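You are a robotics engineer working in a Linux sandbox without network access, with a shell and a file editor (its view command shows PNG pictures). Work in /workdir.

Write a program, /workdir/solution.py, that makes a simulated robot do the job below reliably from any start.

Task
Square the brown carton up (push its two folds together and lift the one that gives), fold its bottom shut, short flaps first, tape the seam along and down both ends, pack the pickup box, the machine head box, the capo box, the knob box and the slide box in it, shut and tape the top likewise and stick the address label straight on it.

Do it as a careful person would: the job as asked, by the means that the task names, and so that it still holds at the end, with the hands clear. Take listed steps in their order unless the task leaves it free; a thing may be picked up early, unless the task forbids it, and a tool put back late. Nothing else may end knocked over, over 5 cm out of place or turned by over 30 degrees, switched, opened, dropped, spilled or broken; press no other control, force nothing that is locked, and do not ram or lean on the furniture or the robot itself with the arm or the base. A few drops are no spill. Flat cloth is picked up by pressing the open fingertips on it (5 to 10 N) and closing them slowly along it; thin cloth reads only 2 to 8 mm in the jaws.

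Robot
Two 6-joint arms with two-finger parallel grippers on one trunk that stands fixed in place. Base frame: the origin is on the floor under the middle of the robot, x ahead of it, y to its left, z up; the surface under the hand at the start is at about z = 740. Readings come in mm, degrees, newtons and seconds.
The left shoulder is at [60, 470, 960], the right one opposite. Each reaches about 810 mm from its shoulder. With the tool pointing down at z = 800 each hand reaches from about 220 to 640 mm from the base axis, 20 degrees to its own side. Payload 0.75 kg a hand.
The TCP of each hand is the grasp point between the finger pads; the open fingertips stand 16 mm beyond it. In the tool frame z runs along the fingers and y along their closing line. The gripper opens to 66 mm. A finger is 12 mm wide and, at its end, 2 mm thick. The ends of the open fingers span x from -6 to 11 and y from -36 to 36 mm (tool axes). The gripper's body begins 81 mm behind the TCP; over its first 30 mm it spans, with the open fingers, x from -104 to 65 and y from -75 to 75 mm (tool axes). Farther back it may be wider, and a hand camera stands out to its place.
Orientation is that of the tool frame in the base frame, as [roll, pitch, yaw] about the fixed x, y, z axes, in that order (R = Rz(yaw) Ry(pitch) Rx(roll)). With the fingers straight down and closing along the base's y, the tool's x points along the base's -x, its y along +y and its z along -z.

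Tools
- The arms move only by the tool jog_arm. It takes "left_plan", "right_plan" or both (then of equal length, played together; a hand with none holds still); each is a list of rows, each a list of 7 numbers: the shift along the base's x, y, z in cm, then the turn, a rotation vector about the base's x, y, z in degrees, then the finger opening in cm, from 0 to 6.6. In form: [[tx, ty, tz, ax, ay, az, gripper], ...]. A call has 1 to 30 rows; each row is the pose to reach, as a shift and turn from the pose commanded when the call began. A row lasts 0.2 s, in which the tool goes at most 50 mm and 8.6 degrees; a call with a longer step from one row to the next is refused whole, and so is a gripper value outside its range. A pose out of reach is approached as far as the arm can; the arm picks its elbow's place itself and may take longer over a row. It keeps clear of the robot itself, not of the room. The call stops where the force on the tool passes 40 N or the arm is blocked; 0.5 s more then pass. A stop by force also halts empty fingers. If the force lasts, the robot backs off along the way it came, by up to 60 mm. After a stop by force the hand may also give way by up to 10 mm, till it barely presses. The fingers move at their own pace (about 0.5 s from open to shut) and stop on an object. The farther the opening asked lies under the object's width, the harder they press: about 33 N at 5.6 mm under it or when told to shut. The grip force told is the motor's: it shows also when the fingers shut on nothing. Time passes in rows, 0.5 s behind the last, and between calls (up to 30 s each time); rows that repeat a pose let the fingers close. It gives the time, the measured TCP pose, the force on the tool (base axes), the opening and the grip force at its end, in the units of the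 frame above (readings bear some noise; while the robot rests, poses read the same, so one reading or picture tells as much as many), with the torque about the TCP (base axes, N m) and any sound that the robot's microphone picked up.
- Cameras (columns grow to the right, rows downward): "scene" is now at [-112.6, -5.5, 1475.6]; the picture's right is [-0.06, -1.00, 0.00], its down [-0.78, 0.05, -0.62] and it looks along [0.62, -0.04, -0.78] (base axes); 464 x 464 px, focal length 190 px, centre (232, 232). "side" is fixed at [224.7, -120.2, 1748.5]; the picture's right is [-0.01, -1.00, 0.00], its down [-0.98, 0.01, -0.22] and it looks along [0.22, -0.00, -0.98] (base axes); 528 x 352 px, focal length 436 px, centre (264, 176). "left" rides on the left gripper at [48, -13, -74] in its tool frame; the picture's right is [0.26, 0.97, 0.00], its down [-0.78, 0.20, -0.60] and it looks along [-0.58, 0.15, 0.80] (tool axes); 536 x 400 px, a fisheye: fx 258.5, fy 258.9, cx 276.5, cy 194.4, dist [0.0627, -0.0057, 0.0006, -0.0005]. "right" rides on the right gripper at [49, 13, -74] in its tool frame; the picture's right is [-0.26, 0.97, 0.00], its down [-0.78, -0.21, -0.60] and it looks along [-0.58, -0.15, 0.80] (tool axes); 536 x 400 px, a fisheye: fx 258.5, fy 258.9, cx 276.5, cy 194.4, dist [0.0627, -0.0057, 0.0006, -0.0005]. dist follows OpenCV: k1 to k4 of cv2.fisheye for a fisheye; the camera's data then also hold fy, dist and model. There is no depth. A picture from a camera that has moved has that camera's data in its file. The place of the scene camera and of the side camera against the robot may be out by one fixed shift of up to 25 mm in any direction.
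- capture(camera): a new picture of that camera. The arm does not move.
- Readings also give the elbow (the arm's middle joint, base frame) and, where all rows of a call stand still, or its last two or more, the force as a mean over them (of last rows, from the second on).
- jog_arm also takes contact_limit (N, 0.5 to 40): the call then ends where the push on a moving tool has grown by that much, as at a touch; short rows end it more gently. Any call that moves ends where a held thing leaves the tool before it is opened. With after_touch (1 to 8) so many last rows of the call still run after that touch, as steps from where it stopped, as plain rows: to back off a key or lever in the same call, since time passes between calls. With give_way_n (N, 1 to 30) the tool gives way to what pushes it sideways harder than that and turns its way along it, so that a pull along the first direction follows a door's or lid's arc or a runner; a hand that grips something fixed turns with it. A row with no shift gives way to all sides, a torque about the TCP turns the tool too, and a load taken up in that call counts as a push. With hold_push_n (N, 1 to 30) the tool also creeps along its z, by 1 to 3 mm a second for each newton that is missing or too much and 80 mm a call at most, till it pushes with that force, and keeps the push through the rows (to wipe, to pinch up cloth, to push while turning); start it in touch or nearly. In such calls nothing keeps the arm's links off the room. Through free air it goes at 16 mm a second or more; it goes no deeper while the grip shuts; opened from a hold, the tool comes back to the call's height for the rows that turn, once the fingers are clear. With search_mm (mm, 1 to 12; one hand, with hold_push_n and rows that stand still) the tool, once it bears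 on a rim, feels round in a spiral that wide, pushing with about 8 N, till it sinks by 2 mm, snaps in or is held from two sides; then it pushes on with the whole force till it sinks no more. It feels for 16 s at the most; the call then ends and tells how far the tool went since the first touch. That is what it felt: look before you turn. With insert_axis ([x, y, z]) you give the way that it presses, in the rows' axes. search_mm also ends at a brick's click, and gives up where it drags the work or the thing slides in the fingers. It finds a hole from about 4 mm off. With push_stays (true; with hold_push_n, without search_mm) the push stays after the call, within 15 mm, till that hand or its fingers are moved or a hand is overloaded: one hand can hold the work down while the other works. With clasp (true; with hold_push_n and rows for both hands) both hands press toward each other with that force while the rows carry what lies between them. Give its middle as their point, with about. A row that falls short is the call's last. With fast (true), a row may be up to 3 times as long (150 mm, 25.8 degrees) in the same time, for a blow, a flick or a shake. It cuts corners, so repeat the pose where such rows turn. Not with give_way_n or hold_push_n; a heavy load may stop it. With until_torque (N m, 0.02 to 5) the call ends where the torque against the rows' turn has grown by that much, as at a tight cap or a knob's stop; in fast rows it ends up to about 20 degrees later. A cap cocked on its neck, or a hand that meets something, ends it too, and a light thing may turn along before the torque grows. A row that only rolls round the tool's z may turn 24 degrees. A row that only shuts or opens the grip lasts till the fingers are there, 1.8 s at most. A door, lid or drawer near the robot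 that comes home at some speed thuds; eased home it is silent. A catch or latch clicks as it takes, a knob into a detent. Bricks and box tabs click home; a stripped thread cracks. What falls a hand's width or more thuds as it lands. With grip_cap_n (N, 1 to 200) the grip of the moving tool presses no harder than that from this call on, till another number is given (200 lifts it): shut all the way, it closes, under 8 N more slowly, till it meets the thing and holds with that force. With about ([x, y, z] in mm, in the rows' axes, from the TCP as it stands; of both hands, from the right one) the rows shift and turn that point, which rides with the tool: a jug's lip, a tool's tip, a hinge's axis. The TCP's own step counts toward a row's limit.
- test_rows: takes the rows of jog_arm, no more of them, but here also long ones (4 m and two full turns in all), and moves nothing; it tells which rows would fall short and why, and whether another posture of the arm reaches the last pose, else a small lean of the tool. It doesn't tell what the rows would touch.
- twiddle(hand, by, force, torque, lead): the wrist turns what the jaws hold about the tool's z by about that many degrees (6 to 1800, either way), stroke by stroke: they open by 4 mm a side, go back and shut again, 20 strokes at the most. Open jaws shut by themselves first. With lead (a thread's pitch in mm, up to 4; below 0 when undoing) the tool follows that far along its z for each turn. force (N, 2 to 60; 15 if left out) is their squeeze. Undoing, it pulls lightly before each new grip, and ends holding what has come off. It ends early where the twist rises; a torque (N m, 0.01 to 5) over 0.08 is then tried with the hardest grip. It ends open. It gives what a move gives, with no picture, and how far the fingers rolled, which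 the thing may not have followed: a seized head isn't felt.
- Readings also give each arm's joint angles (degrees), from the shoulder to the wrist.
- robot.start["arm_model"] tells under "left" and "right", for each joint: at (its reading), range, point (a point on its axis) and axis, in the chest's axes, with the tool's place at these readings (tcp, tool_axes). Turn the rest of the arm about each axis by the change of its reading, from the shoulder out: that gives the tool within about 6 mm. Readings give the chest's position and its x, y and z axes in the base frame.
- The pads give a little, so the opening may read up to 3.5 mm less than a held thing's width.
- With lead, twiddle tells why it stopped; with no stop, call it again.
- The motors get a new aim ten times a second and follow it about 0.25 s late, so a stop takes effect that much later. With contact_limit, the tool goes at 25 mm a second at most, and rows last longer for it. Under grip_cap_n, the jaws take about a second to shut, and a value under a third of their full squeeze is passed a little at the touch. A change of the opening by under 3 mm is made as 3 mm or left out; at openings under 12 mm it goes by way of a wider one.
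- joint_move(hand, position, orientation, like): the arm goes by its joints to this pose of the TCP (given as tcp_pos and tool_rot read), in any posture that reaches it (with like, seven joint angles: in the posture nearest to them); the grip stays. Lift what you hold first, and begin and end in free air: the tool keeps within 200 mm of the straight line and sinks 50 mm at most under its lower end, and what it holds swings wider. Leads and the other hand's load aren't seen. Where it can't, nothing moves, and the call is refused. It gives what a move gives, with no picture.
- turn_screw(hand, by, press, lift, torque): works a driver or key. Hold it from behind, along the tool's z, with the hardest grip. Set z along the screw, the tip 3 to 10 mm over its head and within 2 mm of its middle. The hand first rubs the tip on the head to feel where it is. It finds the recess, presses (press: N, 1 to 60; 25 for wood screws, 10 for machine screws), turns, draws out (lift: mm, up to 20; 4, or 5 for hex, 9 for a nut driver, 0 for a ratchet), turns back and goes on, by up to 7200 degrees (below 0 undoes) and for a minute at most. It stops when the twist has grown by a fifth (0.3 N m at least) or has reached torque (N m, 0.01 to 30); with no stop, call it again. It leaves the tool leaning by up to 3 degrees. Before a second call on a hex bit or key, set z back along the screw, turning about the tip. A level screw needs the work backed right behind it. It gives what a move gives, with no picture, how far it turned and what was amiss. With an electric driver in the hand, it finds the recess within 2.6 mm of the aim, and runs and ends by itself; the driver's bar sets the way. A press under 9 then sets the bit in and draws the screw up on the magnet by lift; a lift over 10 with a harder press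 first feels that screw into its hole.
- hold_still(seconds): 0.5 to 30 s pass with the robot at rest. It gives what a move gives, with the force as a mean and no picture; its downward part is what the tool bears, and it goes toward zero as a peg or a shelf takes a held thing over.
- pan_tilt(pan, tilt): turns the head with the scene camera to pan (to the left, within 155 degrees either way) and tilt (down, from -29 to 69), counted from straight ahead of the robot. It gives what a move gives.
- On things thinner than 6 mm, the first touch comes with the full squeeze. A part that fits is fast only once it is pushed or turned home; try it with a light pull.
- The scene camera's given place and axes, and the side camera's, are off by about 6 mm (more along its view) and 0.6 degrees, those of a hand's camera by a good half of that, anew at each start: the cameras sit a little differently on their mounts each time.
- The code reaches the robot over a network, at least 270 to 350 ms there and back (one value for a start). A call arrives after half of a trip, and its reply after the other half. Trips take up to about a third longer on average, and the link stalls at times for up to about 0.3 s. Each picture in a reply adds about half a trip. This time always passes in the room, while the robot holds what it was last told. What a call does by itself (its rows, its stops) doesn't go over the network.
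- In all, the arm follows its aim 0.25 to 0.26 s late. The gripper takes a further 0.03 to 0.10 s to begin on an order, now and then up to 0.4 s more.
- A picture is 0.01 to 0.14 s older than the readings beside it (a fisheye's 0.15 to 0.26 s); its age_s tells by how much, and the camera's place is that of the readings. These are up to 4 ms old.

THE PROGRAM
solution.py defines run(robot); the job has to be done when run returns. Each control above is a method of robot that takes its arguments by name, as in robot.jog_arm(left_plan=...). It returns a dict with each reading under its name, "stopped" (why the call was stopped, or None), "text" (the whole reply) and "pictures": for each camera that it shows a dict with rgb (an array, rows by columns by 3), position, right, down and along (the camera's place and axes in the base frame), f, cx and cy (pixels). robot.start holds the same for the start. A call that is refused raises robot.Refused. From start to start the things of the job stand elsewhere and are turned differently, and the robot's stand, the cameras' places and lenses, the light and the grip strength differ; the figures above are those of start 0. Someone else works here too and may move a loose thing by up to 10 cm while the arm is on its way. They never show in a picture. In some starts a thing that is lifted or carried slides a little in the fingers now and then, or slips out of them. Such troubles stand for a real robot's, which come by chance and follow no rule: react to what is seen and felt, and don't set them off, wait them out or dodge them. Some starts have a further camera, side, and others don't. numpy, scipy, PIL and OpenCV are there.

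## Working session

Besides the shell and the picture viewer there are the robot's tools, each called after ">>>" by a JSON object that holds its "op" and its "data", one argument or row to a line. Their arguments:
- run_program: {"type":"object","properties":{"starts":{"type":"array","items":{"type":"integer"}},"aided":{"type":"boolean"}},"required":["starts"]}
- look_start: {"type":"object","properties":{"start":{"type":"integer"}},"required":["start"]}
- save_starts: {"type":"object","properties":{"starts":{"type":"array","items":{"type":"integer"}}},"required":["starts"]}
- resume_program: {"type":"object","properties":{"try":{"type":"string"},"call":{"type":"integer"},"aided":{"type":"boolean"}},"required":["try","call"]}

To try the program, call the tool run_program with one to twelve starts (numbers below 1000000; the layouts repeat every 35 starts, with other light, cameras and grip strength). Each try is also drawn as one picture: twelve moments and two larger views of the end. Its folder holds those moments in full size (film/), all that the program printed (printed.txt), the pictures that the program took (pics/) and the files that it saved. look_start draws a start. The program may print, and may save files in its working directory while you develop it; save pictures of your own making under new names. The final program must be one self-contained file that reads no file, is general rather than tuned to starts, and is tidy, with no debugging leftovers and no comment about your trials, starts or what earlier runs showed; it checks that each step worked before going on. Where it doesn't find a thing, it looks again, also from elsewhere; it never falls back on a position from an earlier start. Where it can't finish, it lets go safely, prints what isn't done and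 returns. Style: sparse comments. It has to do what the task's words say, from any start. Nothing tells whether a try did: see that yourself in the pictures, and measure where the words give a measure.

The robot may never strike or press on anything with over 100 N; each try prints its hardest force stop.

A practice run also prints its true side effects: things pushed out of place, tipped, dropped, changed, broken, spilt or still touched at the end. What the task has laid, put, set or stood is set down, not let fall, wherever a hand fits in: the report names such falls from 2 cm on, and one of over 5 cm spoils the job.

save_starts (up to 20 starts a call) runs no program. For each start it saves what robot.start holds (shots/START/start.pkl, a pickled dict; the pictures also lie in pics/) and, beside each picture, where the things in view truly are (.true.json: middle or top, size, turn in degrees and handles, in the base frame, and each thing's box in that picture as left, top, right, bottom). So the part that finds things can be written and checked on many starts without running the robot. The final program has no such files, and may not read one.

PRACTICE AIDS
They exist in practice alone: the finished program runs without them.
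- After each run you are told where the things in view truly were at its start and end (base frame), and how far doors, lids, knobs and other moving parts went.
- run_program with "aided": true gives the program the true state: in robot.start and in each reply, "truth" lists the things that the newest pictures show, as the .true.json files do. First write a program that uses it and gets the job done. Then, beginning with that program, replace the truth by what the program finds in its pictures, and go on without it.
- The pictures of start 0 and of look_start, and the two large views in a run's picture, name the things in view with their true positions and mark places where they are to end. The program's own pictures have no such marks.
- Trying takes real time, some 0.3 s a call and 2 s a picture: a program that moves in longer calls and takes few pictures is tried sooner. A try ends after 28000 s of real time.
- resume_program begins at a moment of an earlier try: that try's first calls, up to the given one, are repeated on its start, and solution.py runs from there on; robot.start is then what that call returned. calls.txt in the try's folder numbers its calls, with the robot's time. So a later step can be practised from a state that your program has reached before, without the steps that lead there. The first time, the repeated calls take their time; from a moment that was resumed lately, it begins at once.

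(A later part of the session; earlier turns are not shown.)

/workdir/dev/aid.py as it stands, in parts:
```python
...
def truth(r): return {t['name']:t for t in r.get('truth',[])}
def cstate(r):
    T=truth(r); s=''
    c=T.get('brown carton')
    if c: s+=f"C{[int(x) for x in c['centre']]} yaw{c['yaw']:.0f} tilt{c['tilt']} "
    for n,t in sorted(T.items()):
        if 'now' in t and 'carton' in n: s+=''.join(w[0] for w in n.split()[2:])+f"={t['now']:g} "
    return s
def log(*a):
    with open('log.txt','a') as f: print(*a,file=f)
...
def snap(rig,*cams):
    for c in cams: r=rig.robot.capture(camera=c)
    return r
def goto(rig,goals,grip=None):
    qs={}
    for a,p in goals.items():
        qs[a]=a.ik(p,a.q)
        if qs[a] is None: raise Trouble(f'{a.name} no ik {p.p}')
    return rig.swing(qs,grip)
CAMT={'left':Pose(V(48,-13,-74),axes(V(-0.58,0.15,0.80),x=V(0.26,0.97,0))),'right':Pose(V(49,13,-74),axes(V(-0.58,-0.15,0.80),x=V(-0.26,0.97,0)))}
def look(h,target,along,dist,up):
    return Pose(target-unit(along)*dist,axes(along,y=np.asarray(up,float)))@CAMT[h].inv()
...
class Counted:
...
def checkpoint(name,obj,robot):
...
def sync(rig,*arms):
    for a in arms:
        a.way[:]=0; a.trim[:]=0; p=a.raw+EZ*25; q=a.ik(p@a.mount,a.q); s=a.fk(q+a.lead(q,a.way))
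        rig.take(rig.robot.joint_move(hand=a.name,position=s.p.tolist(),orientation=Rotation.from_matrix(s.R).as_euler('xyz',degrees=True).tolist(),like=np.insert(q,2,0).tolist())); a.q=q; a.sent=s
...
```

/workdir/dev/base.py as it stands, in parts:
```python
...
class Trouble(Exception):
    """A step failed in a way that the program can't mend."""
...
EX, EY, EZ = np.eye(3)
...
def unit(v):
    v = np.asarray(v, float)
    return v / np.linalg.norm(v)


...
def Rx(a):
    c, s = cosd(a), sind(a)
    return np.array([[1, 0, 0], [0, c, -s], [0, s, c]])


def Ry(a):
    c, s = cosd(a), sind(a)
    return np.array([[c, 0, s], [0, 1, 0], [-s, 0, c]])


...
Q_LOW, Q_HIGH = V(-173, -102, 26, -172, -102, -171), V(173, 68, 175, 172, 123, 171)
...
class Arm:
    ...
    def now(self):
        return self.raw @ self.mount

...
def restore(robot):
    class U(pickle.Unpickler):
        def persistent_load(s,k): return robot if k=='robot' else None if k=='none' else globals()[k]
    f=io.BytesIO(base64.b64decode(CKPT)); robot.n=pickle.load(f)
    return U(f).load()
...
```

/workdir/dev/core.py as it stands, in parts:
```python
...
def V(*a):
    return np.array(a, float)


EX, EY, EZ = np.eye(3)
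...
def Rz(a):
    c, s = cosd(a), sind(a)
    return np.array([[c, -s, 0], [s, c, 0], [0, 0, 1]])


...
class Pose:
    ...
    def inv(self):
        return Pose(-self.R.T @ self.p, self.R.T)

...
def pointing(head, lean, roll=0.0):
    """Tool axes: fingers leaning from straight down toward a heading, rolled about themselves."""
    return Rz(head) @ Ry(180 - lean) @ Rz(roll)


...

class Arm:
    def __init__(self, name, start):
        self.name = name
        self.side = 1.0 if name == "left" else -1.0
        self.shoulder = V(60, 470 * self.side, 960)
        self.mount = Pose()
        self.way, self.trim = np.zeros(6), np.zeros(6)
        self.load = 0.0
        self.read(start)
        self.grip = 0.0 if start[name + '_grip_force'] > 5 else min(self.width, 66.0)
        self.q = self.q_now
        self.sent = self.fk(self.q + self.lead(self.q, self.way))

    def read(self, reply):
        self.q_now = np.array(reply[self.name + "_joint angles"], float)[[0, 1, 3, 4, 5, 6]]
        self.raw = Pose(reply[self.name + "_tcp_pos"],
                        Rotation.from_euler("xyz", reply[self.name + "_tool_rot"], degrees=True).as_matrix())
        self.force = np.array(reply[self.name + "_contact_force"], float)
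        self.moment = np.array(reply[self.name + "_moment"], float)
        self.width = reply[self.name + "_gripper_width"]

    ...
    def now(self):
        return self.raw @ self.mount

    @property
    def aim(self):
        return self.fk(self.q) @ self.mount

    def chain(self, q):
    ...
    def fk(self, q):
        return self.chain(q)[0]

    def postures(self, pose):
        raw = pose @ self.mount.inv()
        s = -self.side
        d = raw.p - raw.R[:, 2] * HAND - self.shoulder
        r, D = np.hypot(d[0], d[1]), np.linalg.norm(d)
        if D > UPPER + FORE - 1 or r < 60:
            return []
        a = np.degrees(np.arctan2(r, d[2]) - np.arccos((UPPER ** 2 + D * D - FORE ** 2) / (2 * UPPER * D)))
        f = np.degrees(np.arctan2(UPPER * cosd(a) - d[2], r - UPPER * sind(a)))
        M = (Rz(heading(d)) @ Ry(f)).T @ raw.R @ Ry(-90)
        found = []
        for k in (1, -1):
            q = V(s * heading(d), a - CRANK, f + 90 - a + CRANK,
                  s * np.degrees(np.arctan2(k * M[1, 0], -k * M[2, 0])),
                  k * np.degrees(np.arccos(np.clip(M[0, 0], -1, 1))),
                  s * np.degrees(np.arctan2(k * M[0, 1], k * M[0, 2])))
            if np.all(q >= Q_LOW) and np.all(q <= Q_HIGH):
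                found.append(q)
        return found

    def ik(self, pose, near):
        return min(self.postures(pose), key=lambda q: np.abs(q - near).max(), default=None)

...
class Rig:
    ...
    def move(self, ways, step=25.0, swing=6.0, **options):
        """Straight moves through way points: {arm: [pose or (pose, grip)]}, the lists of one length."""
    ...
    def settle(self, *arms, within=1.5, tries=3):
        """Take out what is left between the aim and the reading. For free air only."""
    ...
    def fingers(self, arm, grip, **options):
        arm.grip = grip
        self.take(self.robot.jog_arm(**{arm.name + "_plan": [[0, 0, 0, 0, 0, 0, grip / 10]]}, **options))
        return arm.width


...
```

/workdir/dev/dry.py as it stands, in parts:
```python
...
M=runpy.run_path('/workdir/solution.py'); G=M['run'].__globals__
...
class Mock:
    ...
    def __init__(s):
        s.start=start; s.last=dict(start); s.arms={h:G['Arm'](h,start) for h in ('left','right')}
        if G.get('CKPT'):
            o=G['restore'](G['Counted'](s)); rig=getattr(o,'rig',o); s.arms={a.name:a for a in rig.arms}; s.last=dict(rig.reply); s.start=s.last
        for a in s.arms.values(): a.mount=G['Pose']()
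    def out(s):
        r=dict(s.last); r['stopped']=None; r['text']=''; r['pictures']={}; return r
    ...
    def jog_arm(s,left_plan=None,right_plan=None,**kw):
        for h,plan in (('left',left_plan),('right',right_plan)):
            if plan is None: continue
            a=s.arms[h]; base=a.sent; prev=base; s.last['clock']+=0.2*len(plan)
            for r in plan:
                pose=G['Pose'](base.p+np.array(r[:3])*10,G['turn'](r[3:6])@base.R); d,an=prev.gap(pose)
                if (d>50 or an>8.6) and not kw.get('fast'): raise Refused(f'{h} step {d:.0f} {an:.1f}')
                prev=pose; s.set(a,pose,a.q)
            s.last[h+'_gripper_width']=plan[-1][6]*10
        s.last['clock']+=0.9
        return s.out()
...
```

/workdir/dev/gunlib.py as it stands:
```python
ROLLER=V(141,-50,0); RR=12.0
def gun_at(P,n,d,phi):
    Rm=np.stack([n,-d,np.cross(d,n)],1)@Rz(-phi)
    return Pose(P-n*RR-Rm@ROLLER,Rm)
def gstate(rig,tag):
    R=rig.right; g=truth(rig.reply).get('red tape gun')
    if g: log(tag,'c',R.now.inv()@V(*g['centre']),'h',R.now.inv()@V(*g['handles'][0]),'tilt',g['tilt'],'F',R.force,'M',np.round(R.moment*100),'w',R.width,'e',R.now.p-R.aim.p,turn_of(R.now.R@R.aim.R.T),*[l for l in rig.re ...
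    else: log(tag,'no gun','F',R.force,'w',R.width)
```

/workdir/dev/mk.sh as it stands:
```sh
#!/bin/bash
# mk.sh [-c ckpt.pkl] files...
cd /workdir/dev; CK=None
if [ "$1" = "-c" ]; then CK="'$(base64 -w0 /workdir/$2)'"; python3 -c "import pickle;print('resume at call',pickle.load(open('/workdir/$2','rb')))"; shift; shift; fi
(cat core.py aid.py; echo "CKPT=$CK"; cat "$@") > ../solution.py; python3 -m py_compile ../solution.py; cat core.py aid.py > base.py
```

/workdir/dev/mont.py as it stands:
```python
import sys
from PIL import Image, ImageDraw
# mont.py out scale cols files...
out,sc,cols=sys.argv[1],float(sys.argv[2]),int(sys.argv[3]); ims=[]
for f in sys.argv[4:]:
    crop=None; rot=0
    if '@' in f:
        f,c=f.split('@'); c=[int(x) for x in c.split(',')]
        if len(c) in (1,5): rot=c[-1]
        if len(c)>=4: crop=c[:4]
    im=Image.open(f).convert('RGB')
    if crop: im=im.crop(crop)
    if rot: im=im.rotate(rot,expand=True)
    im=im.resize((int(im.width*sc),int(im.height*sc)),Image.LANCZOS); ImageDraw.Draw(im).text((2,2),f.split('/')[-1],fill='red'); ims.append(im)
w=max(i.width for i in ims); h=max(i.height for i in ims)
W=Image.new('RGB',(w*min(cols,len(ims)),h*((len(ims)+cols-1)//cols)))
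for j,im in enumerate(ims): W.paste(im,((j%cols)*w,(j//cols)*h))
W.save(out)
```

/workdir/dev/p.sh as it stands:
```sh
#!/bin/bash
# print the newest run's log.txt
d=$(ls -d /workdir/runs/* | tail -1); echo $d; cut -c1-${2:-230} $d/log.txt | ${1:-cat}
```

```bash
cd /workdir/dev; python3 - <<'E'
s=open('core.py').read()
s=s.replace("        self.mount = Pose()\n","        self.offset, self.shift = np.zeros(6), np.zeros(3)\n")
s=s.replace("""        return self.raw @ self.mount
""","""        return self.true(self.q_now) @ self.fk(self.q_now).inv() @ self.raw
""")
s=s.replace("""        return self.fk(self.q) @ self.mount
""","""        return self.true(self.q)

    def true(self, q):
        return self.fk(q + self.offset) + self.shift
""")
s=s.replace("raw = pose @ self.mount.inv()","raw = pose + -self.shift")
s=s.replace("""s * np.degrees(np.arctan2(k * M[0, 1], k * M[0, 2])))
""","""s * np.degrees(np.arctan2(k * M[0, 1], k * M[0, 2]))) - self.offset
""")
open('core.py','w').write(s)
s=open('aid.py').read()
s=s.replace("p=a.raw+EZ*25; q=a.ik(p@a.mount,a.q)","q=a.ik(a.now+EZ*25,a.q)")
s+='''def cal20(rig):
    L,R=rig.arms
    L.offset,L.shift=V(0.31,0.33,-0.47,-1.32,-0.31,-1.17),V(-3.56,-1.61,-0.31)
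    R.offset,R.shift=V(0.95,-0.05,0.29,-3.31,1.71,2.29),V(6.71,3.86,0.81)
def sounds(rig): return [l for l in rig.reply['text'].split('\\n') if not l.startswith(('left_','right_','clock','chest','head'))]
'''
open('aid.py','w').write(s)
s=open('dry.py').read()
s=s.replace("        for a in s.arms.values(): a.mount=G['Pose']()\n","        for a in s.arms.values(): a.offset=np.zeros(6); a.shift=np.zeros(3)\n")
open('dry.py','w').write(s)
E
cat > e10.py <<'E'
def run(robot):
    robot=Counted(robot); rig=Rig(robot); L,R=rig.arms; cal20(rig)
    u=Rz(-72)@EX; c=V(449,-114,752.5)
    goto(rig,{R:Pose(V(480,-500,950),pointing(7,30)),L:look('left',c+u*150+EZ*10,V(0.8,-0.55,-0.42),240,EZ)})
    g=truth(snap(rig,'right')).get('red tape gun') or dict(centre=[584,-495,769],yaw=7)
    G=Pose(g['centre'],Rz(g['yaw']))
    hold=Pose(V(-72,-18.4,-3),pointing(0,45))
    T=G@hold
    rig.move({R:[(T+(-T.R[:,2]*60),55)]}); rig.settle(R)
    rig.move({R:T},step=10)
    rig.fingers(R,0); gstate(rig,'shut')
    R.load=0.5
    rig.move({R:T+EZ*80},step=8); gstate(rig,'lift')
    rig.move({R:T+EZ*200}); gstate(rig,'lift2')
    at=lambda s,h,phi: gun_at(c+u*s+EZ*h,-EZ,-u,phi)@hold
    goto(rig,{R:at(230,80,-45)}); rig.move({R:at(230,25,-45)}); rig.settle(R); gstate(rig,'over')
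    snap(rig,'left')
    checkpoint('a',rig,robot)
    for h in (5,0,-5,-10):
        rig.move({R:at(230,h,-45)},step=4); gstate(rig,f'h{h}')
    snap(rig,'left')
    for s in (210,190,160,130):
        rig.move({R:at(s,-10,-45)},step=5); gstate(rig,f's{s}'); log(cstate(rig.reply),sounds(rig))
    snap(rig,'left')
    log([n for n in truth(rig.reply)])
    checkpoint('b',rig,robot)
    rig.move({R:at(125,30,-45)},step=5); gstate(rig,'up'); log(cstate(rig.reply),sounds(rig)); snap(rig,'left')
    rig.move({R:at(160,70,-45)},step=5); gstate(rig,'back'); log(cstate(rig.reply),sounds(rig)); snap(rig,'left')
    rig.move({R:at(210,70,-45)},step=5); gstate(rig,'back'); log(cstate(rig.reply),sounds(rig)); snap(rig,'left')
E
./mk.sh gunlib.py e10.py; python3 dry.py 20
```

```text
Traceback (most recent call last):
  File "/workdir/dev/dry.py", line 45, in <module>
    m=Mock(); M['run'](m); print('dry ok, clock',round(m.last['clock']))
              ~~~~~~~~^^^
  File "/workdir/solution.py", line 409, in run
    goto(rig,{R:Pose(V(480,-500,950),pointing(7,30)),L:look('left',c+u*150+EZ*10,V(0.8,-0.55,-0.42),240,EZ)})
    ~~~~^^^^^^^^^^^^^^^^^^^^^^^^^^^^^^^^^^^^^^^^^^^^^^^^^^^^^^^^^^^^^^^^^^^^^^^^^^^^^^^^^^^^^^^^^^^^^^^^^^^^^
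  File "/workdir/solution.py", line 359, in goto
    if qs[a] is None: raise Trouble(f'{a.name} no ik {p.p}')
                      ^^^^^^^^^^^^^^^^^^^^^^^^^^^^^^^^^^^^^^
<run_path>.Trouble: left no ik [ 380.  -176.6  818.3]
```

```bash
cd /workdir/dev; cat >> aid.py <<'E'
def view(arm,target,along,dist,zmin=800):
    """feasible pose whose camera sits at target-along*dist and looks roughly at target"""
    best=None
    for extra in (0,40,80,120,160,220):
      for roll in range(-180,180,20):
        for ax in (0,15,30,-15):
          for ay in (0,20,-20):
            P=look(arm.name,target,along,dist+extra,EZ if abs(unit(along)[2])<0.95 else EX)
            C=P@CAMT[arm.name]; C=C@Pose((0,0,0),Rz(roll)@Rx(-ax)@Ry(ay)); P=C@CAMT[arm.name].inv()
            pts=P@np.array([[0,36,16],[0,-36,16],[65,0,-62],[-104,0,-100],[-104,0,-150],[0,75,-81],[0,-75,-81],[0,0,-200.]])
            if pts[:,2].min()<zmin: continue
            q=arm.ik(P,arm.q)
            if q is None or np.any(q<Q_LOW+5) or np.any(q>Q_HIGH-5): continue
            cost=extra*0.5+abs(roll)*0.2+abs(ax)+abs(ay)+np.abs(q-arm.q).max()*0.1
            if best is None or cost<best[0]: best=(cost,P)
      if best: return best[1]
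    raise Trouble('no view')
E
sed -i "s/L:look('left',c+u\*150+EZ\*10,V(0.8,-0.55,-0.42),240,EZ)/L:view(L,c+u*150+EZ*10,V(0.7,-0.7,-0.35),270,790)/" e10.py; ./mk.sh gunlib.py e10.py; python3 dry.py 20
```

```text
dry ok, clock 47
```

>>> {"op": "run_program", "data": {
  "starts": [20],
  "aided": true
}}

```text
start 20: the program ran to its end; ended at 48 s after 30 calls; force stops 0; side effects: pc gun is still touched; picture: runs/016_start20/film.png
truly, at the start (base frame, mm): brown carton middle [449.0, -114.0, 742.0], turned -72.0 degrees; pickup box middle [465.0, 287.0, 759.0], turned 102.0 degrees; brown carton inside top [407.0, -128.0, 823.0], turned -72.0 degrees; machine head box middle [428.0, 164.0, 756.0], turned 68.0 degrees; capo box middle [327.0, 122.0, 753.0], turned 124.0 degrees; knob box middle [588.0, 58.0, 754.0], turned -26.0 degrees; slide box middle [621.0, -58.0, 756.0], turned -55.0 degrees; address label middle [580.0, 274.0, 815.0], turned -99.0 degrees; brown carton left bottom flap middle [353.0, -104.0, 748.0], turned to 0.0 degrees (shut 90.0, open 0.0); brown carton front bottom flap middle [362.0, -143.0, 742.0], turned to 0.0 degrees (shut 90.0, open 0.0); brown carton left wall middle [436.0, -76.0, 748.0], turned to 2.0 degrees (shut 90.0, open 0.0); brown carton back bottom flap middle [413.0, -295.0, 751.0], turned to 0.0 degrees (shut 90.0, open 0.0); brown carton back wall middle [499.0, -266.0, 751.0], turned to 178.0 degrees (shut 90.0, open 0.0); brown carton left top flap middle [519.0, -49.0, 748.0], turned to 0.0 degrees (shut 90.0, open 0.0); brown carton front top flap middle [536.0, -86.0, 742.0], turned to 0.0 degrees (shut 90.0, open 0.0); brown carton back top flap middle [586.0, -237.0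, 751.0], turned to 0.0 degrees (shut 90.0, open 0.0)
truly, at the end (base frame, mm): pickup box middle [465.0, 287.0, 759.0], turned 102.0 degrees; brown carton inside top [407.0, -128.0, 823.0], turned -72.0 degrees; machine head box middle [428.0, 164.0, 756.0], turned 68.0 degrees; capo box middle [327.0, 122.0, 753.0], turned 124.0 degrees; knob box middle [588.0, 58.0, 754.0], turned -26.0 degrees; slide box middle [621.0, -58.0, 756.0], turned -55.0 degrees; address label middle [580.0, 274.0, 815.0], turned -99.0 degrees; brown carton front bottom flap middle [362.0, -143.0, 742.0], turned to -0.0 degrees (shut 90.0, open 0.0); brown carton left bottom flap middle [354.0, -104.0, 748.0], turned to 0.4 degrees (shut 90.0, open 0.0); brown carton left wall middle [437.0, -76.0, 748.0], turned to 2.0 degrees (shut 90.0, open 0.0); red tape gun middle [509.0, -242.0, 947.0], turned -51.0 degrees; brown carton back bottom flap middle [413.0, -295.0, 751.0], turned to 0.0 degrees (shut 90.0, open 0.0); brown carton left top flap middle [520.0, -49.0, 748.0], turned to 0.0 degrees (shut 90.0, open 0.0); brown carton front top flap middle [536.0, -86.0, 742.0], turned to 0.0 degrees (shut 90.0, open 0.0); brown carton back wall middle [499.0, -266.0, 751.0], turned to 178.0 degrees (shut 90.0, open 0.0); brown carton back top flap middle [586.0, -237.0, 751.0], turned to 0.0 degrees (shut 90.0, open 0.0)
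truly, parts that move: brown carton left bottom flap turns from 90 (shut) to 0 (open) degrees: 0 at the start, 0 to 0.4 on the way, 0.4 at the end; brown carton front bottom flap turns from 90 (shut) to 0 (open) degrees: 0 at the start, 0 to 0 on the way, -0 at the end; brown carton left wall turns from 90 (shut) to 0 (open) degrees: 2 at the start, 2 to 2 on the way, 2 at the end; brown carton back bottom flap turns from 90 (shut) to 0 (open) degrees: 0 at the start, 0 to 0 on the way, 0 at the end; brown carton back wall turns from 90 (shut) to 0 (open) degrees: 178 at the start, 178 to 178 on the way, 178 at the end; brown carton left top flap turns from 90 (shut) to 0 (open) degrees: 0 at the start, 0 to 0 on the way, 0 at the end; brown carton front top flap turns from 90 (shut) to 0 (open) degrees: 0 at the start, 0 to 0 on the way, 0 at the end; brown carton back top flap turns from 90 (shut) to 0 (open) degrees: 0 at the start, 0 to 0 on the way, 0 at the end
```

```bash
cd /workdir; dev/p.sh; cat > dev/pics.sh <<'E'
#!/bin/bash
# pics.sh cam scale cols [crop]  -> montage of newest run's pictures
cd /workdir; d=$(ls -d runs/* | tail -1); f=""
for p in $(ls $d/pics/*_$1.png | grep -v /000_); do f="$f $p${4:+@$4}"; done
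python3 dev/mont.py v/a.png $2 $3 $f; echo $f | wc -w
E
chmod +x dev/pics.sh; dev/pics.sh left 1 3 180
```

```text
/workdir/runs/016_start20
shut c [-50.4  16.4  48.6] h [ 15.5  -1.1 -18.3] tilt 0 F [-3.2  0.4  4.5] M [10. 29.  8.] w 21.7 e [2.8 1.  1.2] [-0.  -0.4  0.1]
lift c [-37.9  15.3  62.4] h [  6.2  -0.6 -19.2] tilt 18 F [ 0.6 -1.6 -6.5] M [-4. 30.  8.] w 21.7 e [-2.1 -0.3 -5.5] [-0.4  0.9 -0.3]
lift2 c [-37.7  15.9  62.4] h [  6.3  -0.1 -19.6] tilt 18 F [ 1.   0.8 -7.3] M [-22.  32.  -4.] w 21.7 e [-1.8 -0.8 -5.9] [-0.6  1.2 -0.3]
over c [-37.6  17.2  62.4] h [  6.4   0.1 -20.3] tilt 103 F [ 2.1  0.1 12.4] M [120. 180. -26.] w 21.7 e [1.3 1.3 1.2] [ 0.  -0.4  0.2]
CHECKPOINT a 14
STOP out of reach ['right hand out of reach, approached as far as the arm can: row 5 (row 5: the arm would meet the other arm; short by 7.0 mm and 0.0 degrees)']
h5 c [-38.   17.1  62.3] h [  6.6  -0.3 -20.1] tilt 103 F [ 1.2 -0.5 16.8] M [141. 226.   4.] w 21.7 e [ 0.2 -0.2  0.8] [ 0.1 -0.1 -0.1]
STOP out of reach ['right hand out of reach, approached as far as the arm can: row 1 (row 1: the arm would meet the other arm; short by 4.0 mm and 0.0 degrees)']
h0 c [-37.8  17.3  62.4] h [  6.7  -0.2 -20. ] tilt 103 F [ 1.4 -0.3 15.5] M [138. 218.  -4.] w 21.7 e [ 0.  -0.2 -0.3] [ 0.  0. -0.]
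STOP out of reach ['right hand out of reach, approached as far as the arm can: row 1 (row 1: the arm would meet the other arm; short by 3.0 mm and 0.0 degrees)']
h-5 c [-37.8  17.2  62.5] h [  6.7  -0.3 -19.9] tilt 103 F [ 1.9  0.4 15.4] M [132. 214. -10.] w 21.7 e [-0.  -0.1 -0.4] [-0.1  0.1  0. ]
STOP out of reach ['right hand out of reach, approached as far as the arm can: row 1 (row 1: the arm would meet the other arm; short by 4.0 mm and 0.0 degrees)']
h-10 c [-37.7  17.1  62.8] h [  7.1   0.2 -20.1] tilt 103 F [ 1.9 -0.7 14.2] M [133. 208. -18.] w 21.7 e [ 0.1 -0.1  0.4] [ 0.1 -0.  -0.1]
STOP out of reach ['right hand out of reach, approached as far as the arm can: row 3 (row 3: the arm would meet the other arm; short by 7.0 mm and 0.0 degrees)']
s210 c [-37.8  16.8  62.8] h [  6.5   0.5 -20.5] tilt 103 F [ 0.7 -7.2 16.3] M [153. 235.  44.] w 21.7 e [ 0.1 -0.5  0.1] [ 0.  -0.  -0.1]
C[449, -114, 742] yaw-72 tilt0 bbf=0 bw=178 fbf=0 ftf=0 lbf=0 ltf=0 lw=2  ['right hand out of reach, approached as far as the arm can: row 3 (row 3: the arm would meet the other arm; short by 7.0 mm and 0.0 degrees)', "right joint
STOP out of reach ['right hand out of reach, approached as far as the arm can: row 1 (row 1: the arm would meet the other arm; short by 4.0 mm and 0.0 degrees)']
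s190 c [-37.5  17.4  62.6] h [  6.2   0.4 -20.4] tilt 103 F [ 1.3 -5.6 14.8] M [148. 225.  47.] w 21.7 e [ 0.1 -0.3  0.2] [ 0.  -0.  -0.1]
C[449, -114, 742] yaw-72 tilt0 bbf=0 bw=178 fbf=0 ftf=0 lbf=0 ltf=0 lw=2  ['right hand out of reach, approached as far as the arm can: row 1 (row 1: the arm would meet the other arm; short by 4.0 mm and 0.0 degrees)', "right joint
STOP out of reach ['right hand out of reach, approached as far as the arm can: row 1 (row 1: the arm would meet the other arm; short by 5.0 mm and 0.0 degrees)']
s160 c [-37.7  17.1  62.7] h [  6.6  -0.5 -20.5] tilt 103 F [ 1.  -6.9 15.2] M [144. 216.  43.] w 21.7 e [0.2 0.  0.3] [ 0.1  0.  -0. ]
C[449, -114, 742] yaw-72 tilt0 bbf=0 bw=178 fbf=0 ftf=0 lbf=0 ltf=0 lw=2  ['right hand out of reach, approached as far as the arm can: row 1 (row 1: the arm would meet the other arm; short by 5.0 mm and 0.0 degrees)', "right joint
STOP out of reach ['right hand out of reach, approached as far as the arm can: row 1 (row 1: the arm would meet the other arm; short by 5.0 mm and 0.0 degrees)']
s130 c [-37.4  16.2  62.6] h [  6.2  -0.7 -20.4] tilt 103 F [ 1.8 -7.3 15.4] M [143. 220.  47.] w 21.7 e [ 0.1 -0.1 -0. ] [-0.   0.1 -0. ]
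C[449, -114, 742] yaw-72 tilt0 bbf=0 bw=178 fbf=0 ftf=0 lbf=0 ltf=0 lw=2  ['right hand out of reach, approached as far as the arm can: row 1 (row 1: the arm would meet the other arm; short by 5.0 mm and 0.0 degrees)', "right joint
['brown carton', 'pickup box', 'brown carton inside', 'machine head box', 'capo box', 'knob box', 'slide box', 'address label', 'brown carton left bottom flap', 'brown carton front bottom flap', 'brown carton left wall', 'red tape
CHECKPOINT b 24
STOP out of reach ['right hand out of reach, approached as far as the arm can: row 15 (row 15: the arm would meet the other arm; short by 7.0 mm and 0.0 degrees)']
up c [-37.9  16.7  62.8] h [  6.2  -0.1 -20.2] tilt 100 F [-3.8 -4.  -3.1] M [36. 16. 14.] w 21.7 e [ 0.3 -0.   0.5] [0.2 0.  0. ]
C[449, -114, 742] yaw-72 tilt0 bbf=0 bw=178 fbf=-0 ftf=0 lbf=0.4 ltf=0 lw=2  ['right hand out of reach, approached as far as the arm can: row 15 (row 15: the arm would meet the other arm; short by 7.0 mm and 0.0 degrees)', "right 
STOP out of reach ['right hand out of reach, approached as far as the arm can: row 1 (row 1: the arm would meet the other arm; short by 25.0 mm and 3.0 degrees)']
back c [-37.4  16.1  62.6] h [  6.5  -0.6 -20.4] tilt 100 F [-1.9 -4.5 -4.8] M [36. 18. 12.] w 21.7 e [ 0.2 -0.1  0.1] [ 0.1  0.1 -0.1]
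C[449, -114, 742] yaw-72 tilt0 bbf=0 bw=178 fbf=-0 ftf=0 lbf=0.4 ltf=0 lw=2  ['right hand out of reach, approached as far as the arm can: row 1 (row 1: the arm would meet the other arm; short by 25.0 mm and 3.0 degrees)', "right j
back c [-38.1  16.3  62.6] h [  6.6  -0.2 -19.7] tilt 99 F [ 3.9  4.7 -5.6] M [25. 16. -7.] w 21.7 e [ -2.6   3.6 -22.5] [-2.1  1.9  0.2]
C[449, -114, 742] yaw-72 tilt0 bbf=0 bw=178 fbf=-0 ftf=0 lbf=0.4 ltf=0 lw=2  ["right joints allow a turn about the tool's z of: [130.0, -220.0]"]
6
```

View /workdir/v/a.png

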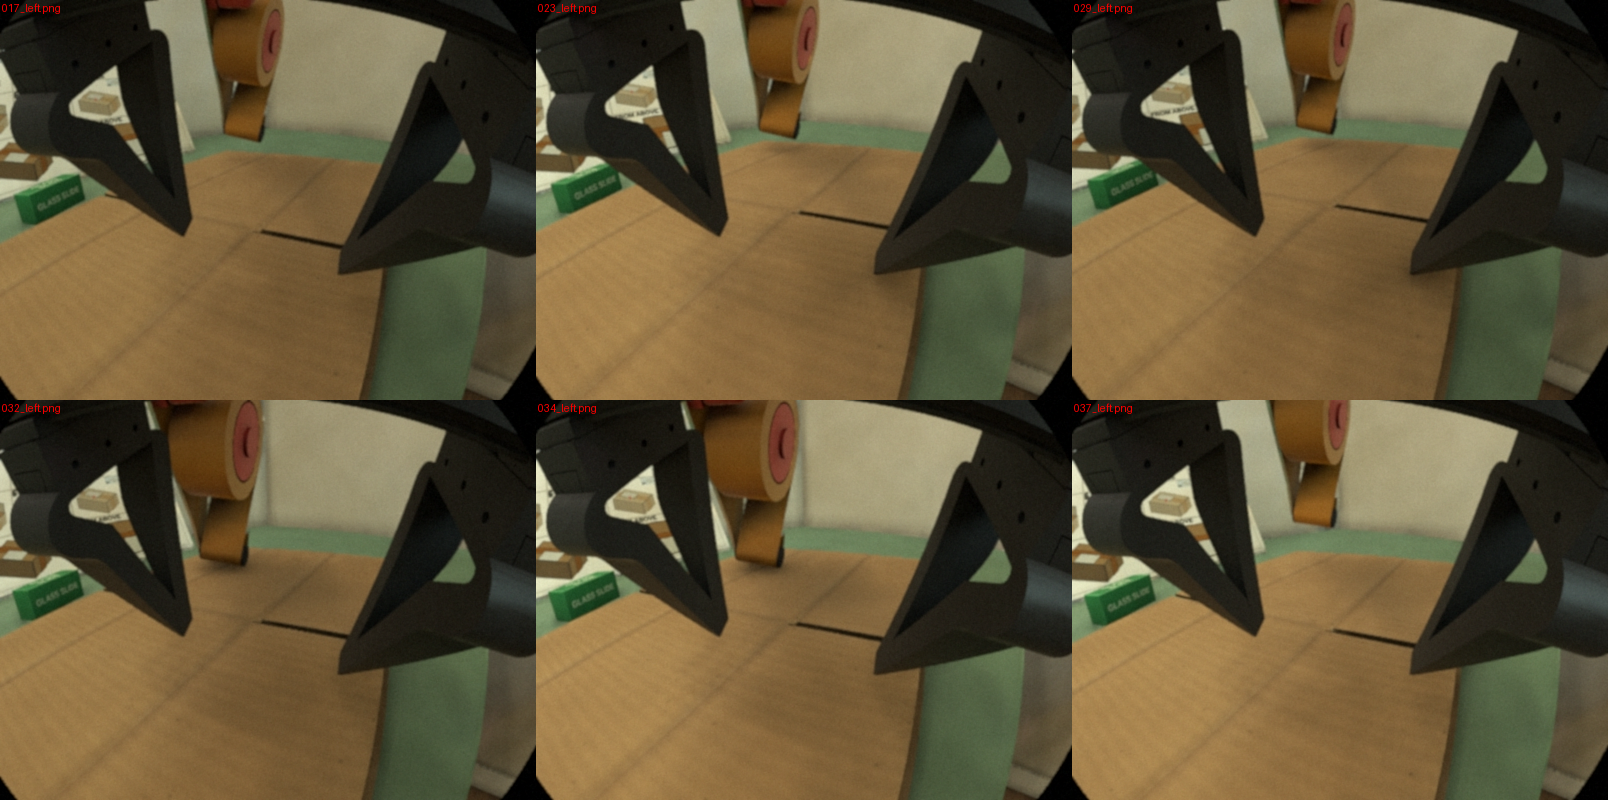

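```bash
cd /workdir/dev; python3 - <<'E'
s=open('core.py').read()
s=s.replace("""    def postures(self, pose):""","""    def balls(self, q):
        \"\"\"The arm as balls: rows of x, y, z, radius.\"\"\"
        tool, elbow, wrist, _ = self.chain(q + self.offset)
        t = np.linspace(0, 1, 7)[1:, None]
        points = np.vstack([self.shoulder + (elbow - self.shoulder) * t, elbow + (wrist - elbow) * t,
                            tool @ HAND_BALLS[:, :3]])
        return np.column_stack([points + self.shift, np.r_[[48] * 6, [40] * 6, HAND_BALLS[:, 3]]])

    def postures(self, pose):""")
s=s.replace("""

class Arm:""","""HAND_BALLS = np.array([[0, 0, -160, 42], [0, 0, -120, 42], [0, 50, -96, 34], [0, -50, -96, 34], [-83, 0, -125, 34],
                       [-45, 0, -110, 26], [52, 0, -76, 22], [0, 0, -55, 34], [0, 0, -22, 18], [2, 0, 6, 10]], float)


def clearance(a, b):
    return (np.linalg.norm(a[:, None, :3] - b[None, :, :3], axis=2) - a[:, None, 3] - b[None, :, 3]).min()


class Arm:""",1)
open('core.py','w').write(s)
s=open('dry.py').read()
s=s.replace("            s.last[h+'_gripper_width']","""            c=G['clearance'](*[b.balls(b.q) for b in s.arms.values()])
            if c<15: print('arms close',round(c),h,a.fk(a.q).p)
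            s.last[h+'_gripper_width']""")
open('dry.py','w').write(s)
E
./mk.sh gunlib.py e10.py; python3 dry.py 20
```

```text
arms close -6 right [ 475.8 -223.  1017. ]
arms close -37 right [ 475.5 -225.2  958.9]
arms close -28 right [ 475.7 -225.6  939.3]
arms close -26 right [ 475.7 -225.7  934.4]
arms close -27 right [ 475.8 -225.8  929.5]
arms close -30 right [ 475.8 -225.9  924.6]
arms close -47 right [ 471.2 -205.6  928.7]
arms close -62 right [ 464.9 -186.3  928.5]
arms close -48 right [ 455.4 -157.5  928.3]
arms close -46 right [ 446.  -128.6  928.1]
arms close -16 right [ 443.4 -124.   989.6]
arms close 6 right [ 453.4 -162.  1021.4]
arms close -7 right [ 469.5 -209.7 1022.2]
dry ok, clock 47
```

```bash
cd /workdir/dev; python3 - <<'E'
s=open('aid.py').read()
s=s.replace("def view(arm,target,along,dist,zmin=800):","def view(arm,target,along,dist,zmin=800,avoid=()):")
s=s.replace("            cost=extra*0.5","            if any(clearance(arm.balls(q),b)<10 for b in avoid): continue\n            cost=extra*0.5")
s=s.replace("def sounds(rig): return [l for l in rig.reply['text'].split('\\n') if not l.startswith(('left_','right_','clock','chest','head'))]","def sounds(rig): return [l for l in rig.reply['text'].split('\\n') if not l.startswith(('left_','right_','clock','chest','head','left joints','right joints'))]")
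open('aid.py','w').write(s)
E
cat > e10.py <<'E'
u=Rz(-72)@EX; c=V(449,-114,752.5)
def run(robot):
    robot=Counted(robot); rig=Rig(robot); L,R=rig.arms; cal20(rig)
    hold=Pose(V(-60,-18.4,0),pointing(0,58))
    at=lambda s,h,phi: gun_at(c+u*s+EZ*h,-EZ,-u,phi)@hold
    av=[R.balls(R.ik(at(s,h,-30),R.q)) for s in (130,180,230) for h in (0,70)]
    goto(rig,{R:Pose(V(480,-500,950),pointing(7,30)),L:view(L,c+u*170+EZ*10,V(0.1,-0.9,-0.3),270,780,av)})
    g=truth(snap(rig,'right')).get('red tape gun') or dict(centre=[584,-495,769],yaw=7)
    G=Pose(g['centre'],Rz(g['yaw']))
    T=G@hold
    goto(rig,{R:T+EZ*60},55); rig.settle(R)
    rig.move({R:T},step=10)
    rig.fingers(R,0); gstate(rig,'shut')
    R.load=0.5
    rig.move({R:T+EZ*80},step=8); gstate(rig,'lift')
    rig.move({R:T+EZ*200}); gstate(rig,'lift2')
    goto(rig,{R:at(230,80,-30)}); rig.move({R:at(230,25,-30)}); rig.settle(R); gstate(rig,'over')
    snap(rig,'left')
    checkpoint('a',rig,robot)
    for h in (5,0,-5,-10):
        rig.move({R:at(230,h,-30)},step=4); gstate(rig,f'h{h}')
    snap(rig,'left')
    for s in (210,190,160,130):
        rig.move({R:at(s,-10,-30)},step=5); gstate(rig,f's{s}'); log(cstate(rig.reply)[:30],sounds(rig))
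    snap(rig,'left')
    checkpoint('b',rig,robot)
    rig.move({R:at(125,30,-30)},step=5); gstate(rig,'up'); log(cstate(rig.reply)[:30],sounds(rig)); snap(rig,'left')
    rig.move({R:at(160,70,-30)},step=5); gstate(rig,'back'); log(cstate(rig.reply)[:30],sounds(rig)); snap(rig,'left')
    rig.move({R:at(210,70,-30)},step=5); gstate(rig,'back'); log(cstate(rig.reply)[:30],sounds(rig)); snap(rig,'left')
E
./mk.sh gunlib.py e10.py; python3 dry.py 20
```

```text
arms close 7 right [ 467.1 -206.2  944.7]
arms close -6 right [ 457.7 -177.6  944.7]
dry ok, clock 52
```

>>> {"op": "run_program", "data": {
  "starts": [20],
  "aided": true
}}

```text
start 20: the program ran to its end; ended at 54 s after 31 calls; force stops 0; side effects: pc gun is still touched; picture: runs/017_start20/film.png
truly, at the start (base frame, mm): brown carton middle [449.0, -114.0, 742.0], turned -72.0 degrees; pickup box middle [465.0, 287.0, 759.0], turned 102.0 degrees; brown carton inside top [407.0, -128.0, 823.0], turned -72.0 degrees; machine head box middle [428.0, 164.0, 756.0], turned 68.0 degrees; capo box middle [327.0, 122.0, 753.0], turned 124.0 degrees; knob box middle [588.0, 58.0, 754.0], turned -26.0 degrees; slide box middle [621.0, -58.0, 756.0], turned -55.0 degrees; address label middle [580.0, 274.0, 815.0], turned -99.0 degrees; brown carton left bottom flap middle [353.0, -104.0, 748.0], turned to 0.0 degrees (shut 90.0, open 0.0); brown carton front bottom flap middle [362.0, -143.0, 742.0], turned to 0.0 degrees (shut 90.0, open 0.0); brown carton left wall middle [436.0, -76.0, 748.0], turned to 2.0 degrees (shut 90.0, open 0.0); brown carton back bottom flap middle [413.0, -295.0, 751.0], turned to 0.0 degrees (shut 90.0, open 0.0); brown carton back wall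 middle [499.0, -266.0, 751.0], turned to 178.0 degrees (shut 90.0, open 0.0); brown carton left top flap middle [519.0, -49.0, 748.0], turned to 0.0 degrees (shut 90.0, open 0.0); brown carton front top flap middle [536.0, -86.0, 742.0], turned to 0.0 degrees (shut 90.0, open 0.0); brown carton back top flap middle [586.0, -237.0, 751.0], turned to 0.0 degrees (shut 90.0, open 0.0)
truly, at the end (base frame, mm): pickup box middle [465.0, 287.0, 759.0], turned 102.0 degrees; brown carton inside top [407.0, -128.0, 823.0], turned -72.0 degrees; machine head box middle [428.0, 164.0, 756.0], turned 68.0 degrees; capo box middle [327.0, 122.0, 753.0], turned 124.0 degrees; knob box middle [588.0, 58.0, 754.0], turned -26.0 degrees; slide box middle [621.0, -58.0, 756.0], turned -55.0 degrees; address label middle [580.0, 274.0, 815.0], turned -99.0 degrees; brown carton left wall middle [436.0, -76.0, 748.0], turned to 2.0 degrees (shut 90.0, open 0.0); red tape gun middle [522.0, -281.0, 984.0], turned -79.0 degrees; brown carton front top flap middle [536.0, -86.0, 742.0], turned to 0.0 degrees (shut 90.0, open 0.0); brown carton left top flap middle [520.0, -49.0, 748.0], turned to 0.0 degrees (shut 90.0, open 0.0); brown carton left bottom flap middle [353.0, -104.0, 748.0], turned to 0.0 degrees (shut 90.0, open 0.0); brown carton front bottom flap middle [362.0, -143.0, 742.0], turned to -0.0 degrees (shut 90.0, open 0.0); brown carton back wall middle [499.0, -266.0, 751.0], turned to 178.0 degrees (shut 90.0, open 0.0); brown carton back top flap middle [586.0, -237.0, 751.0], turned to 0.0 degrees (shut 90.0, open 0.0); brown carton back bottom flap middle [413.0, -295.0, 751.0], turned to 0.0 degrees (shut 90.0, open 0.0)
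truly, parts that move: brown carton left bottom flap turns from 90 (shut) to 0 (open) degrees: 0 at the start, 0 to 0 on the way, 0 at the end; brown carton front bottom flap turns from 90 (shut) to 0 (open) degrees: 0 at the start, 0 to 0 on the way, -0 at the end; brown carton left wall turns from 90 (shut) to 0 (open) degrees: 2 at the start, 2 to 2 on the way, 2 at the end; brown carton back bottom flap turns from 90 (shut) to 0 (open) degrees: 0 at the start, 0 to 0 on the way, 0 at the end; brown carton back wall turns from 90 (shut) to 0 (open) degrees: 178 at the start, 178 to 178 on the way, 178 at the end; brown carton left top flap turns from 90 (shut) to 0 (open) degrees: 0 at the start, 0 to 0 on the way, 0 at the end; brown carton front top flap turns from 90 (shut) to 0 (open) degrees: 0 at the start, 0 to 0 on the way, 0 at the end; brown carton back top flap turns from 90 (shut) to 0 (open) degrees: 0 at the start, 0 to 0 on the way, 0 at the end
```

```bash
cd /workdir; dev/p.sh; dev/pics.sh left 1 3 180
```

```text
/workdir/runs/017_start20
shut c [-15.2  16.2  56.2] h [ 39.5   0.4 -20.1] tilt 6 F [-10.6   1.8  26.3] M [ 10. 251.   3.] w 21.7 e [10.  -2.8 18.4] [ 0.4 -2.5 -0.6]
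lift c [-14.3  16.5  56.3] h [ 40.6  -0.  -19.5] tilt 2 F [ 3.1 -0.9 -7.6] M [-8. 22.  2.] w 21.7 e [-2.4 -2.  -6.9] [-0.3  1.3 -0.5]
lift2 c [-13.9  16.8  56.2] h [ 40.2   0.5 -19.8] tilt 3 F [ 0.6 -2.1 -6.4] M [-6. 25.  4.] w 21.7 e [-2.4 -3.7 -6. ] [-0.6  0.9 -1. ]
over c [-13.9  17.5  57. ] h [ 40.4   0.6 -19.8] tilt 88 F [-3.4 -3.8 -5.4] M [24.  9.  4.] w 21.7 e [ 0.7 -0.6 -0.9] [ 0.2 -0.2 -0.3]
CHECKPOINT a 15
h5 c [-13.7  16.7  57.4] h [ 40.4   0.3 -19.7] tilt 87 F [ 1.   0.6 -1.8] M [ 21.  21. -12.] w 21.7 e [ 1.6 -1.  -0.5] [-0.2 -0.2 -0.4]
h0 c [-13.3  17.1  56.5] h [ 41.    0.6 -19.2] tilt 87 F [ 0.   1.  -1.9] M [ 19.  22. -13.] w 21.7 e [ 1.8 -1.   0.4] [-0.2 -0.2 -0.4]
h-5 c [-13.7  17.3  56.5] h [ 40.7  -0.2 -20. ] tilt 87 F [ 1.1  0.8 -1.7] M [13. 23. -9.] w 21.7 e [ 1.9 -0.8  0.4] [-0.3 -0.2 -0.1]
h-10 c [-13.8  16.9  57. ] h [ 40.6   0.7 -18.9] tilt 88 F [-0.7  0.6  0.1] M [-2. 11. -9.] w 21.7 e [ 2.3 -0.9  3.8] [-0.4 -0.6  0.2]
s210 c [-13.2  16.9  56.9] h [ 40.6   0.1 -19.5] tilt 88 F [-3.7 -3.6 -1.9] M [ 3. -6.  8.] w 21.7 e [ 4.1 -2.4  4.4] [-0.2 -0.9 -0.1]
btf=0 bw=178 fbf=-0 ftf=-0 lbf []
s190 c [-13.7  16.9  57.2] h [ 40.9   0.8 -19.7] tilt 88 F [-2.1 -4.4 -0.5] M [-10. -10.   6.] w 21.7 e [ 4.2 -3.   4.7] [-0.3 -1.1  0. ]
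btf=0 bw=178 fbf=-0 ftf=-0 lbf []
s160 c [-13.3  16.9  56.8] h [ 40.6  -0.2 -19.5] tilt 88 F [-2.6 -3.6 -1.2] M [-14. -10.   3.] w 21.7 e [ 4.7 -3.   6.5] [ 0.1 -0.9 -0.1]
btf=0 bw=178 fbf=-0 ftf=-0 lbf []
s130 c [-13.5  16.7  56.8] h [ 40.2   0.5 -19. ] tilt 88 F [-3.  -5.  -0.6] M [-15. -16.   7.] w 21.7 e [ 4.9 -2.7  7.6] [ 0.  -1.1  0. ]
btf=0 bw=178 fbf=-0 ftf=0 lbf= []
CHECKPOINT b 25
up c [-13.7  16.3  57.4] h [ 39.9   0.3 -19.3] tilt 87 F [ 0.9  0.3 -7.6] M [29.  5.  7.] w 21.7 e [ 2.2 -2.3  0.9] [ 0.1 -0.2 -0.4]
btf=0 bw=178 fbf=-0 ftf=0 lbf= []
back c [-13.8  16.7  57.5] h [ 41.3   0.3 -19.2] tilt 87 F [ 0.8  1.  -6.7] M [24.  9.  7.] w 21.7 e [-0.2 -4.1 -4.3] [-0.5  0.3 -0.7]
btf=0 bw=178 fbf=-0 ftf=0 lbf= []
back c [-13.6  16.6  56.8] h [ 40.4   0.6 -19.4] tilt 87 F [ 3.9  3.2 -3.4] M [14. 20. -8.] w 21.7 e [ 0.4 -2.5 -0.5] [ 0.2  0.1 -0.3]
btf=0 bw=178 fbf=-0 ftf=0 lbf= []
6
```

View /workdir/v/a.png

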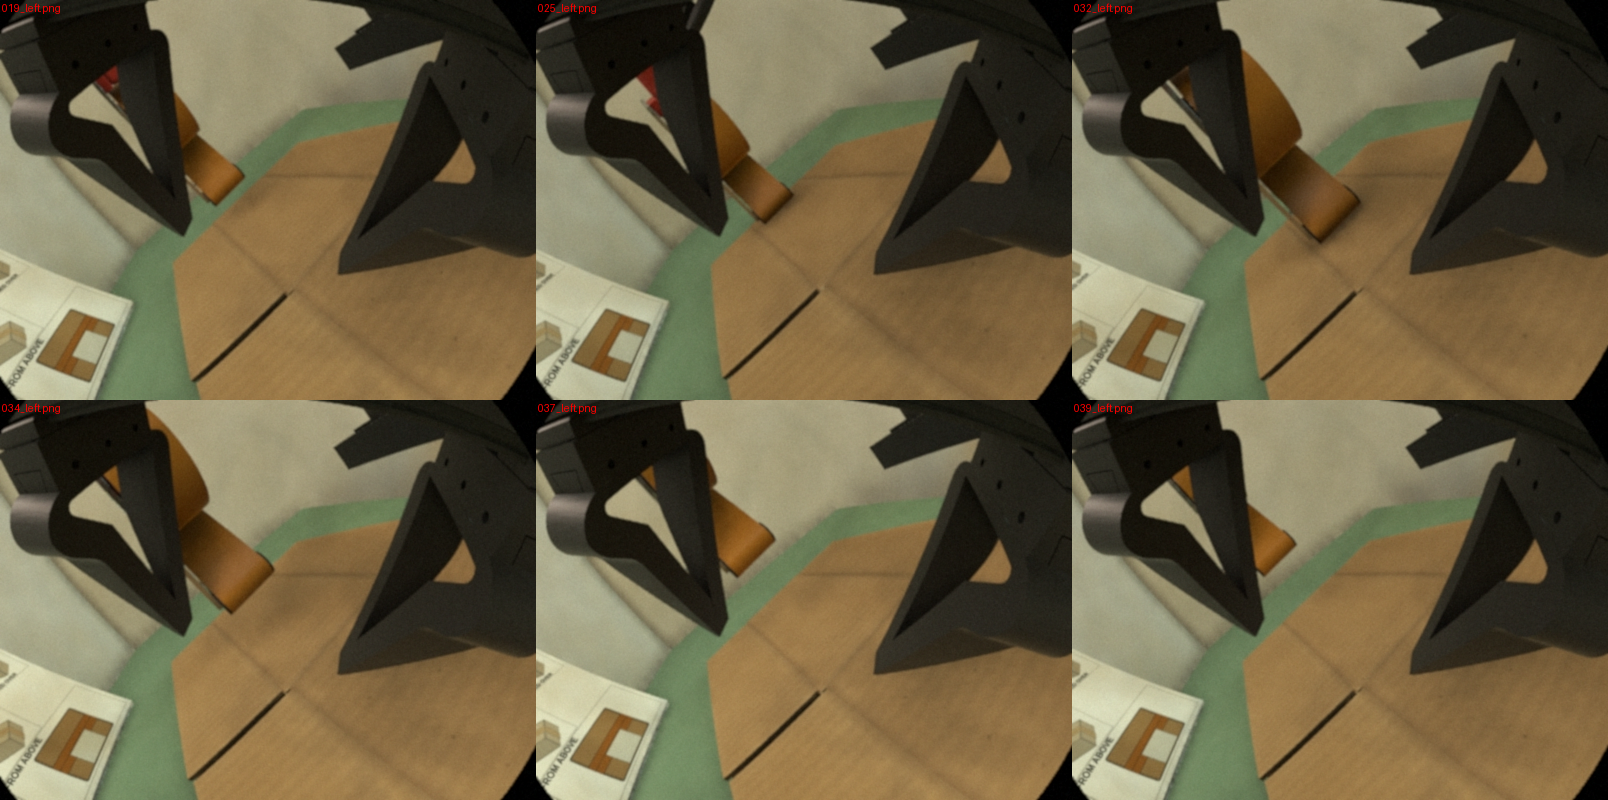

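```bash
cd /workdir/dev; cat > e12.py <<'E'
u=Rz(-72)@EX; c=V(449,-114,752.5)
def held(rig):
    R=rig.right; g=truth(rig.reply)['red tape gun']; T=R.now.inv(); a,b=T@V(*g['centre']),T@V(*g['handles'][0])
    d=a-b; d[1]=0; x=unit(d); Rm=np.stack([x,-EY*0+np.cross(np.cross(x,EY),x),np.cross(x,EY)],1)
    return Pose(b+x*93.5+EY*18.4,Rm).inv()
def run(robot):
    robot=Counted(robot); rig=restore(robot); L,R=rig.arms
    hold=held(rig); log(hold.p,hold.R@EZ)
    at=lambda s,h,phi: gun_at(c+u*s+EZ*h,-EZ,-u,phi)@hold
    for h in (5,-5,-15,-25):
        rig.move({R:at(230,h,-30)},step=4); gstate(rig,f'h{h}')
    snap(rig,'left')
    for s in (210,190,160):
        rig.move({R:at(s,-25,-30)},step=5); gstate(rig,f's{s}'); log(sounds(rig))
    snap(rig,'left')
    rig.move({R:at(155,40,-30)},step=5); gstate(rig,'up'); log(sounds(rig)); snap(rig,'left','side')
    checkpoint('b',rig,robot)
E
./mk.sh -c runs/017_start20/ck_a.pkl gunlib.py e12.py
```

```text
resume at call 15
```

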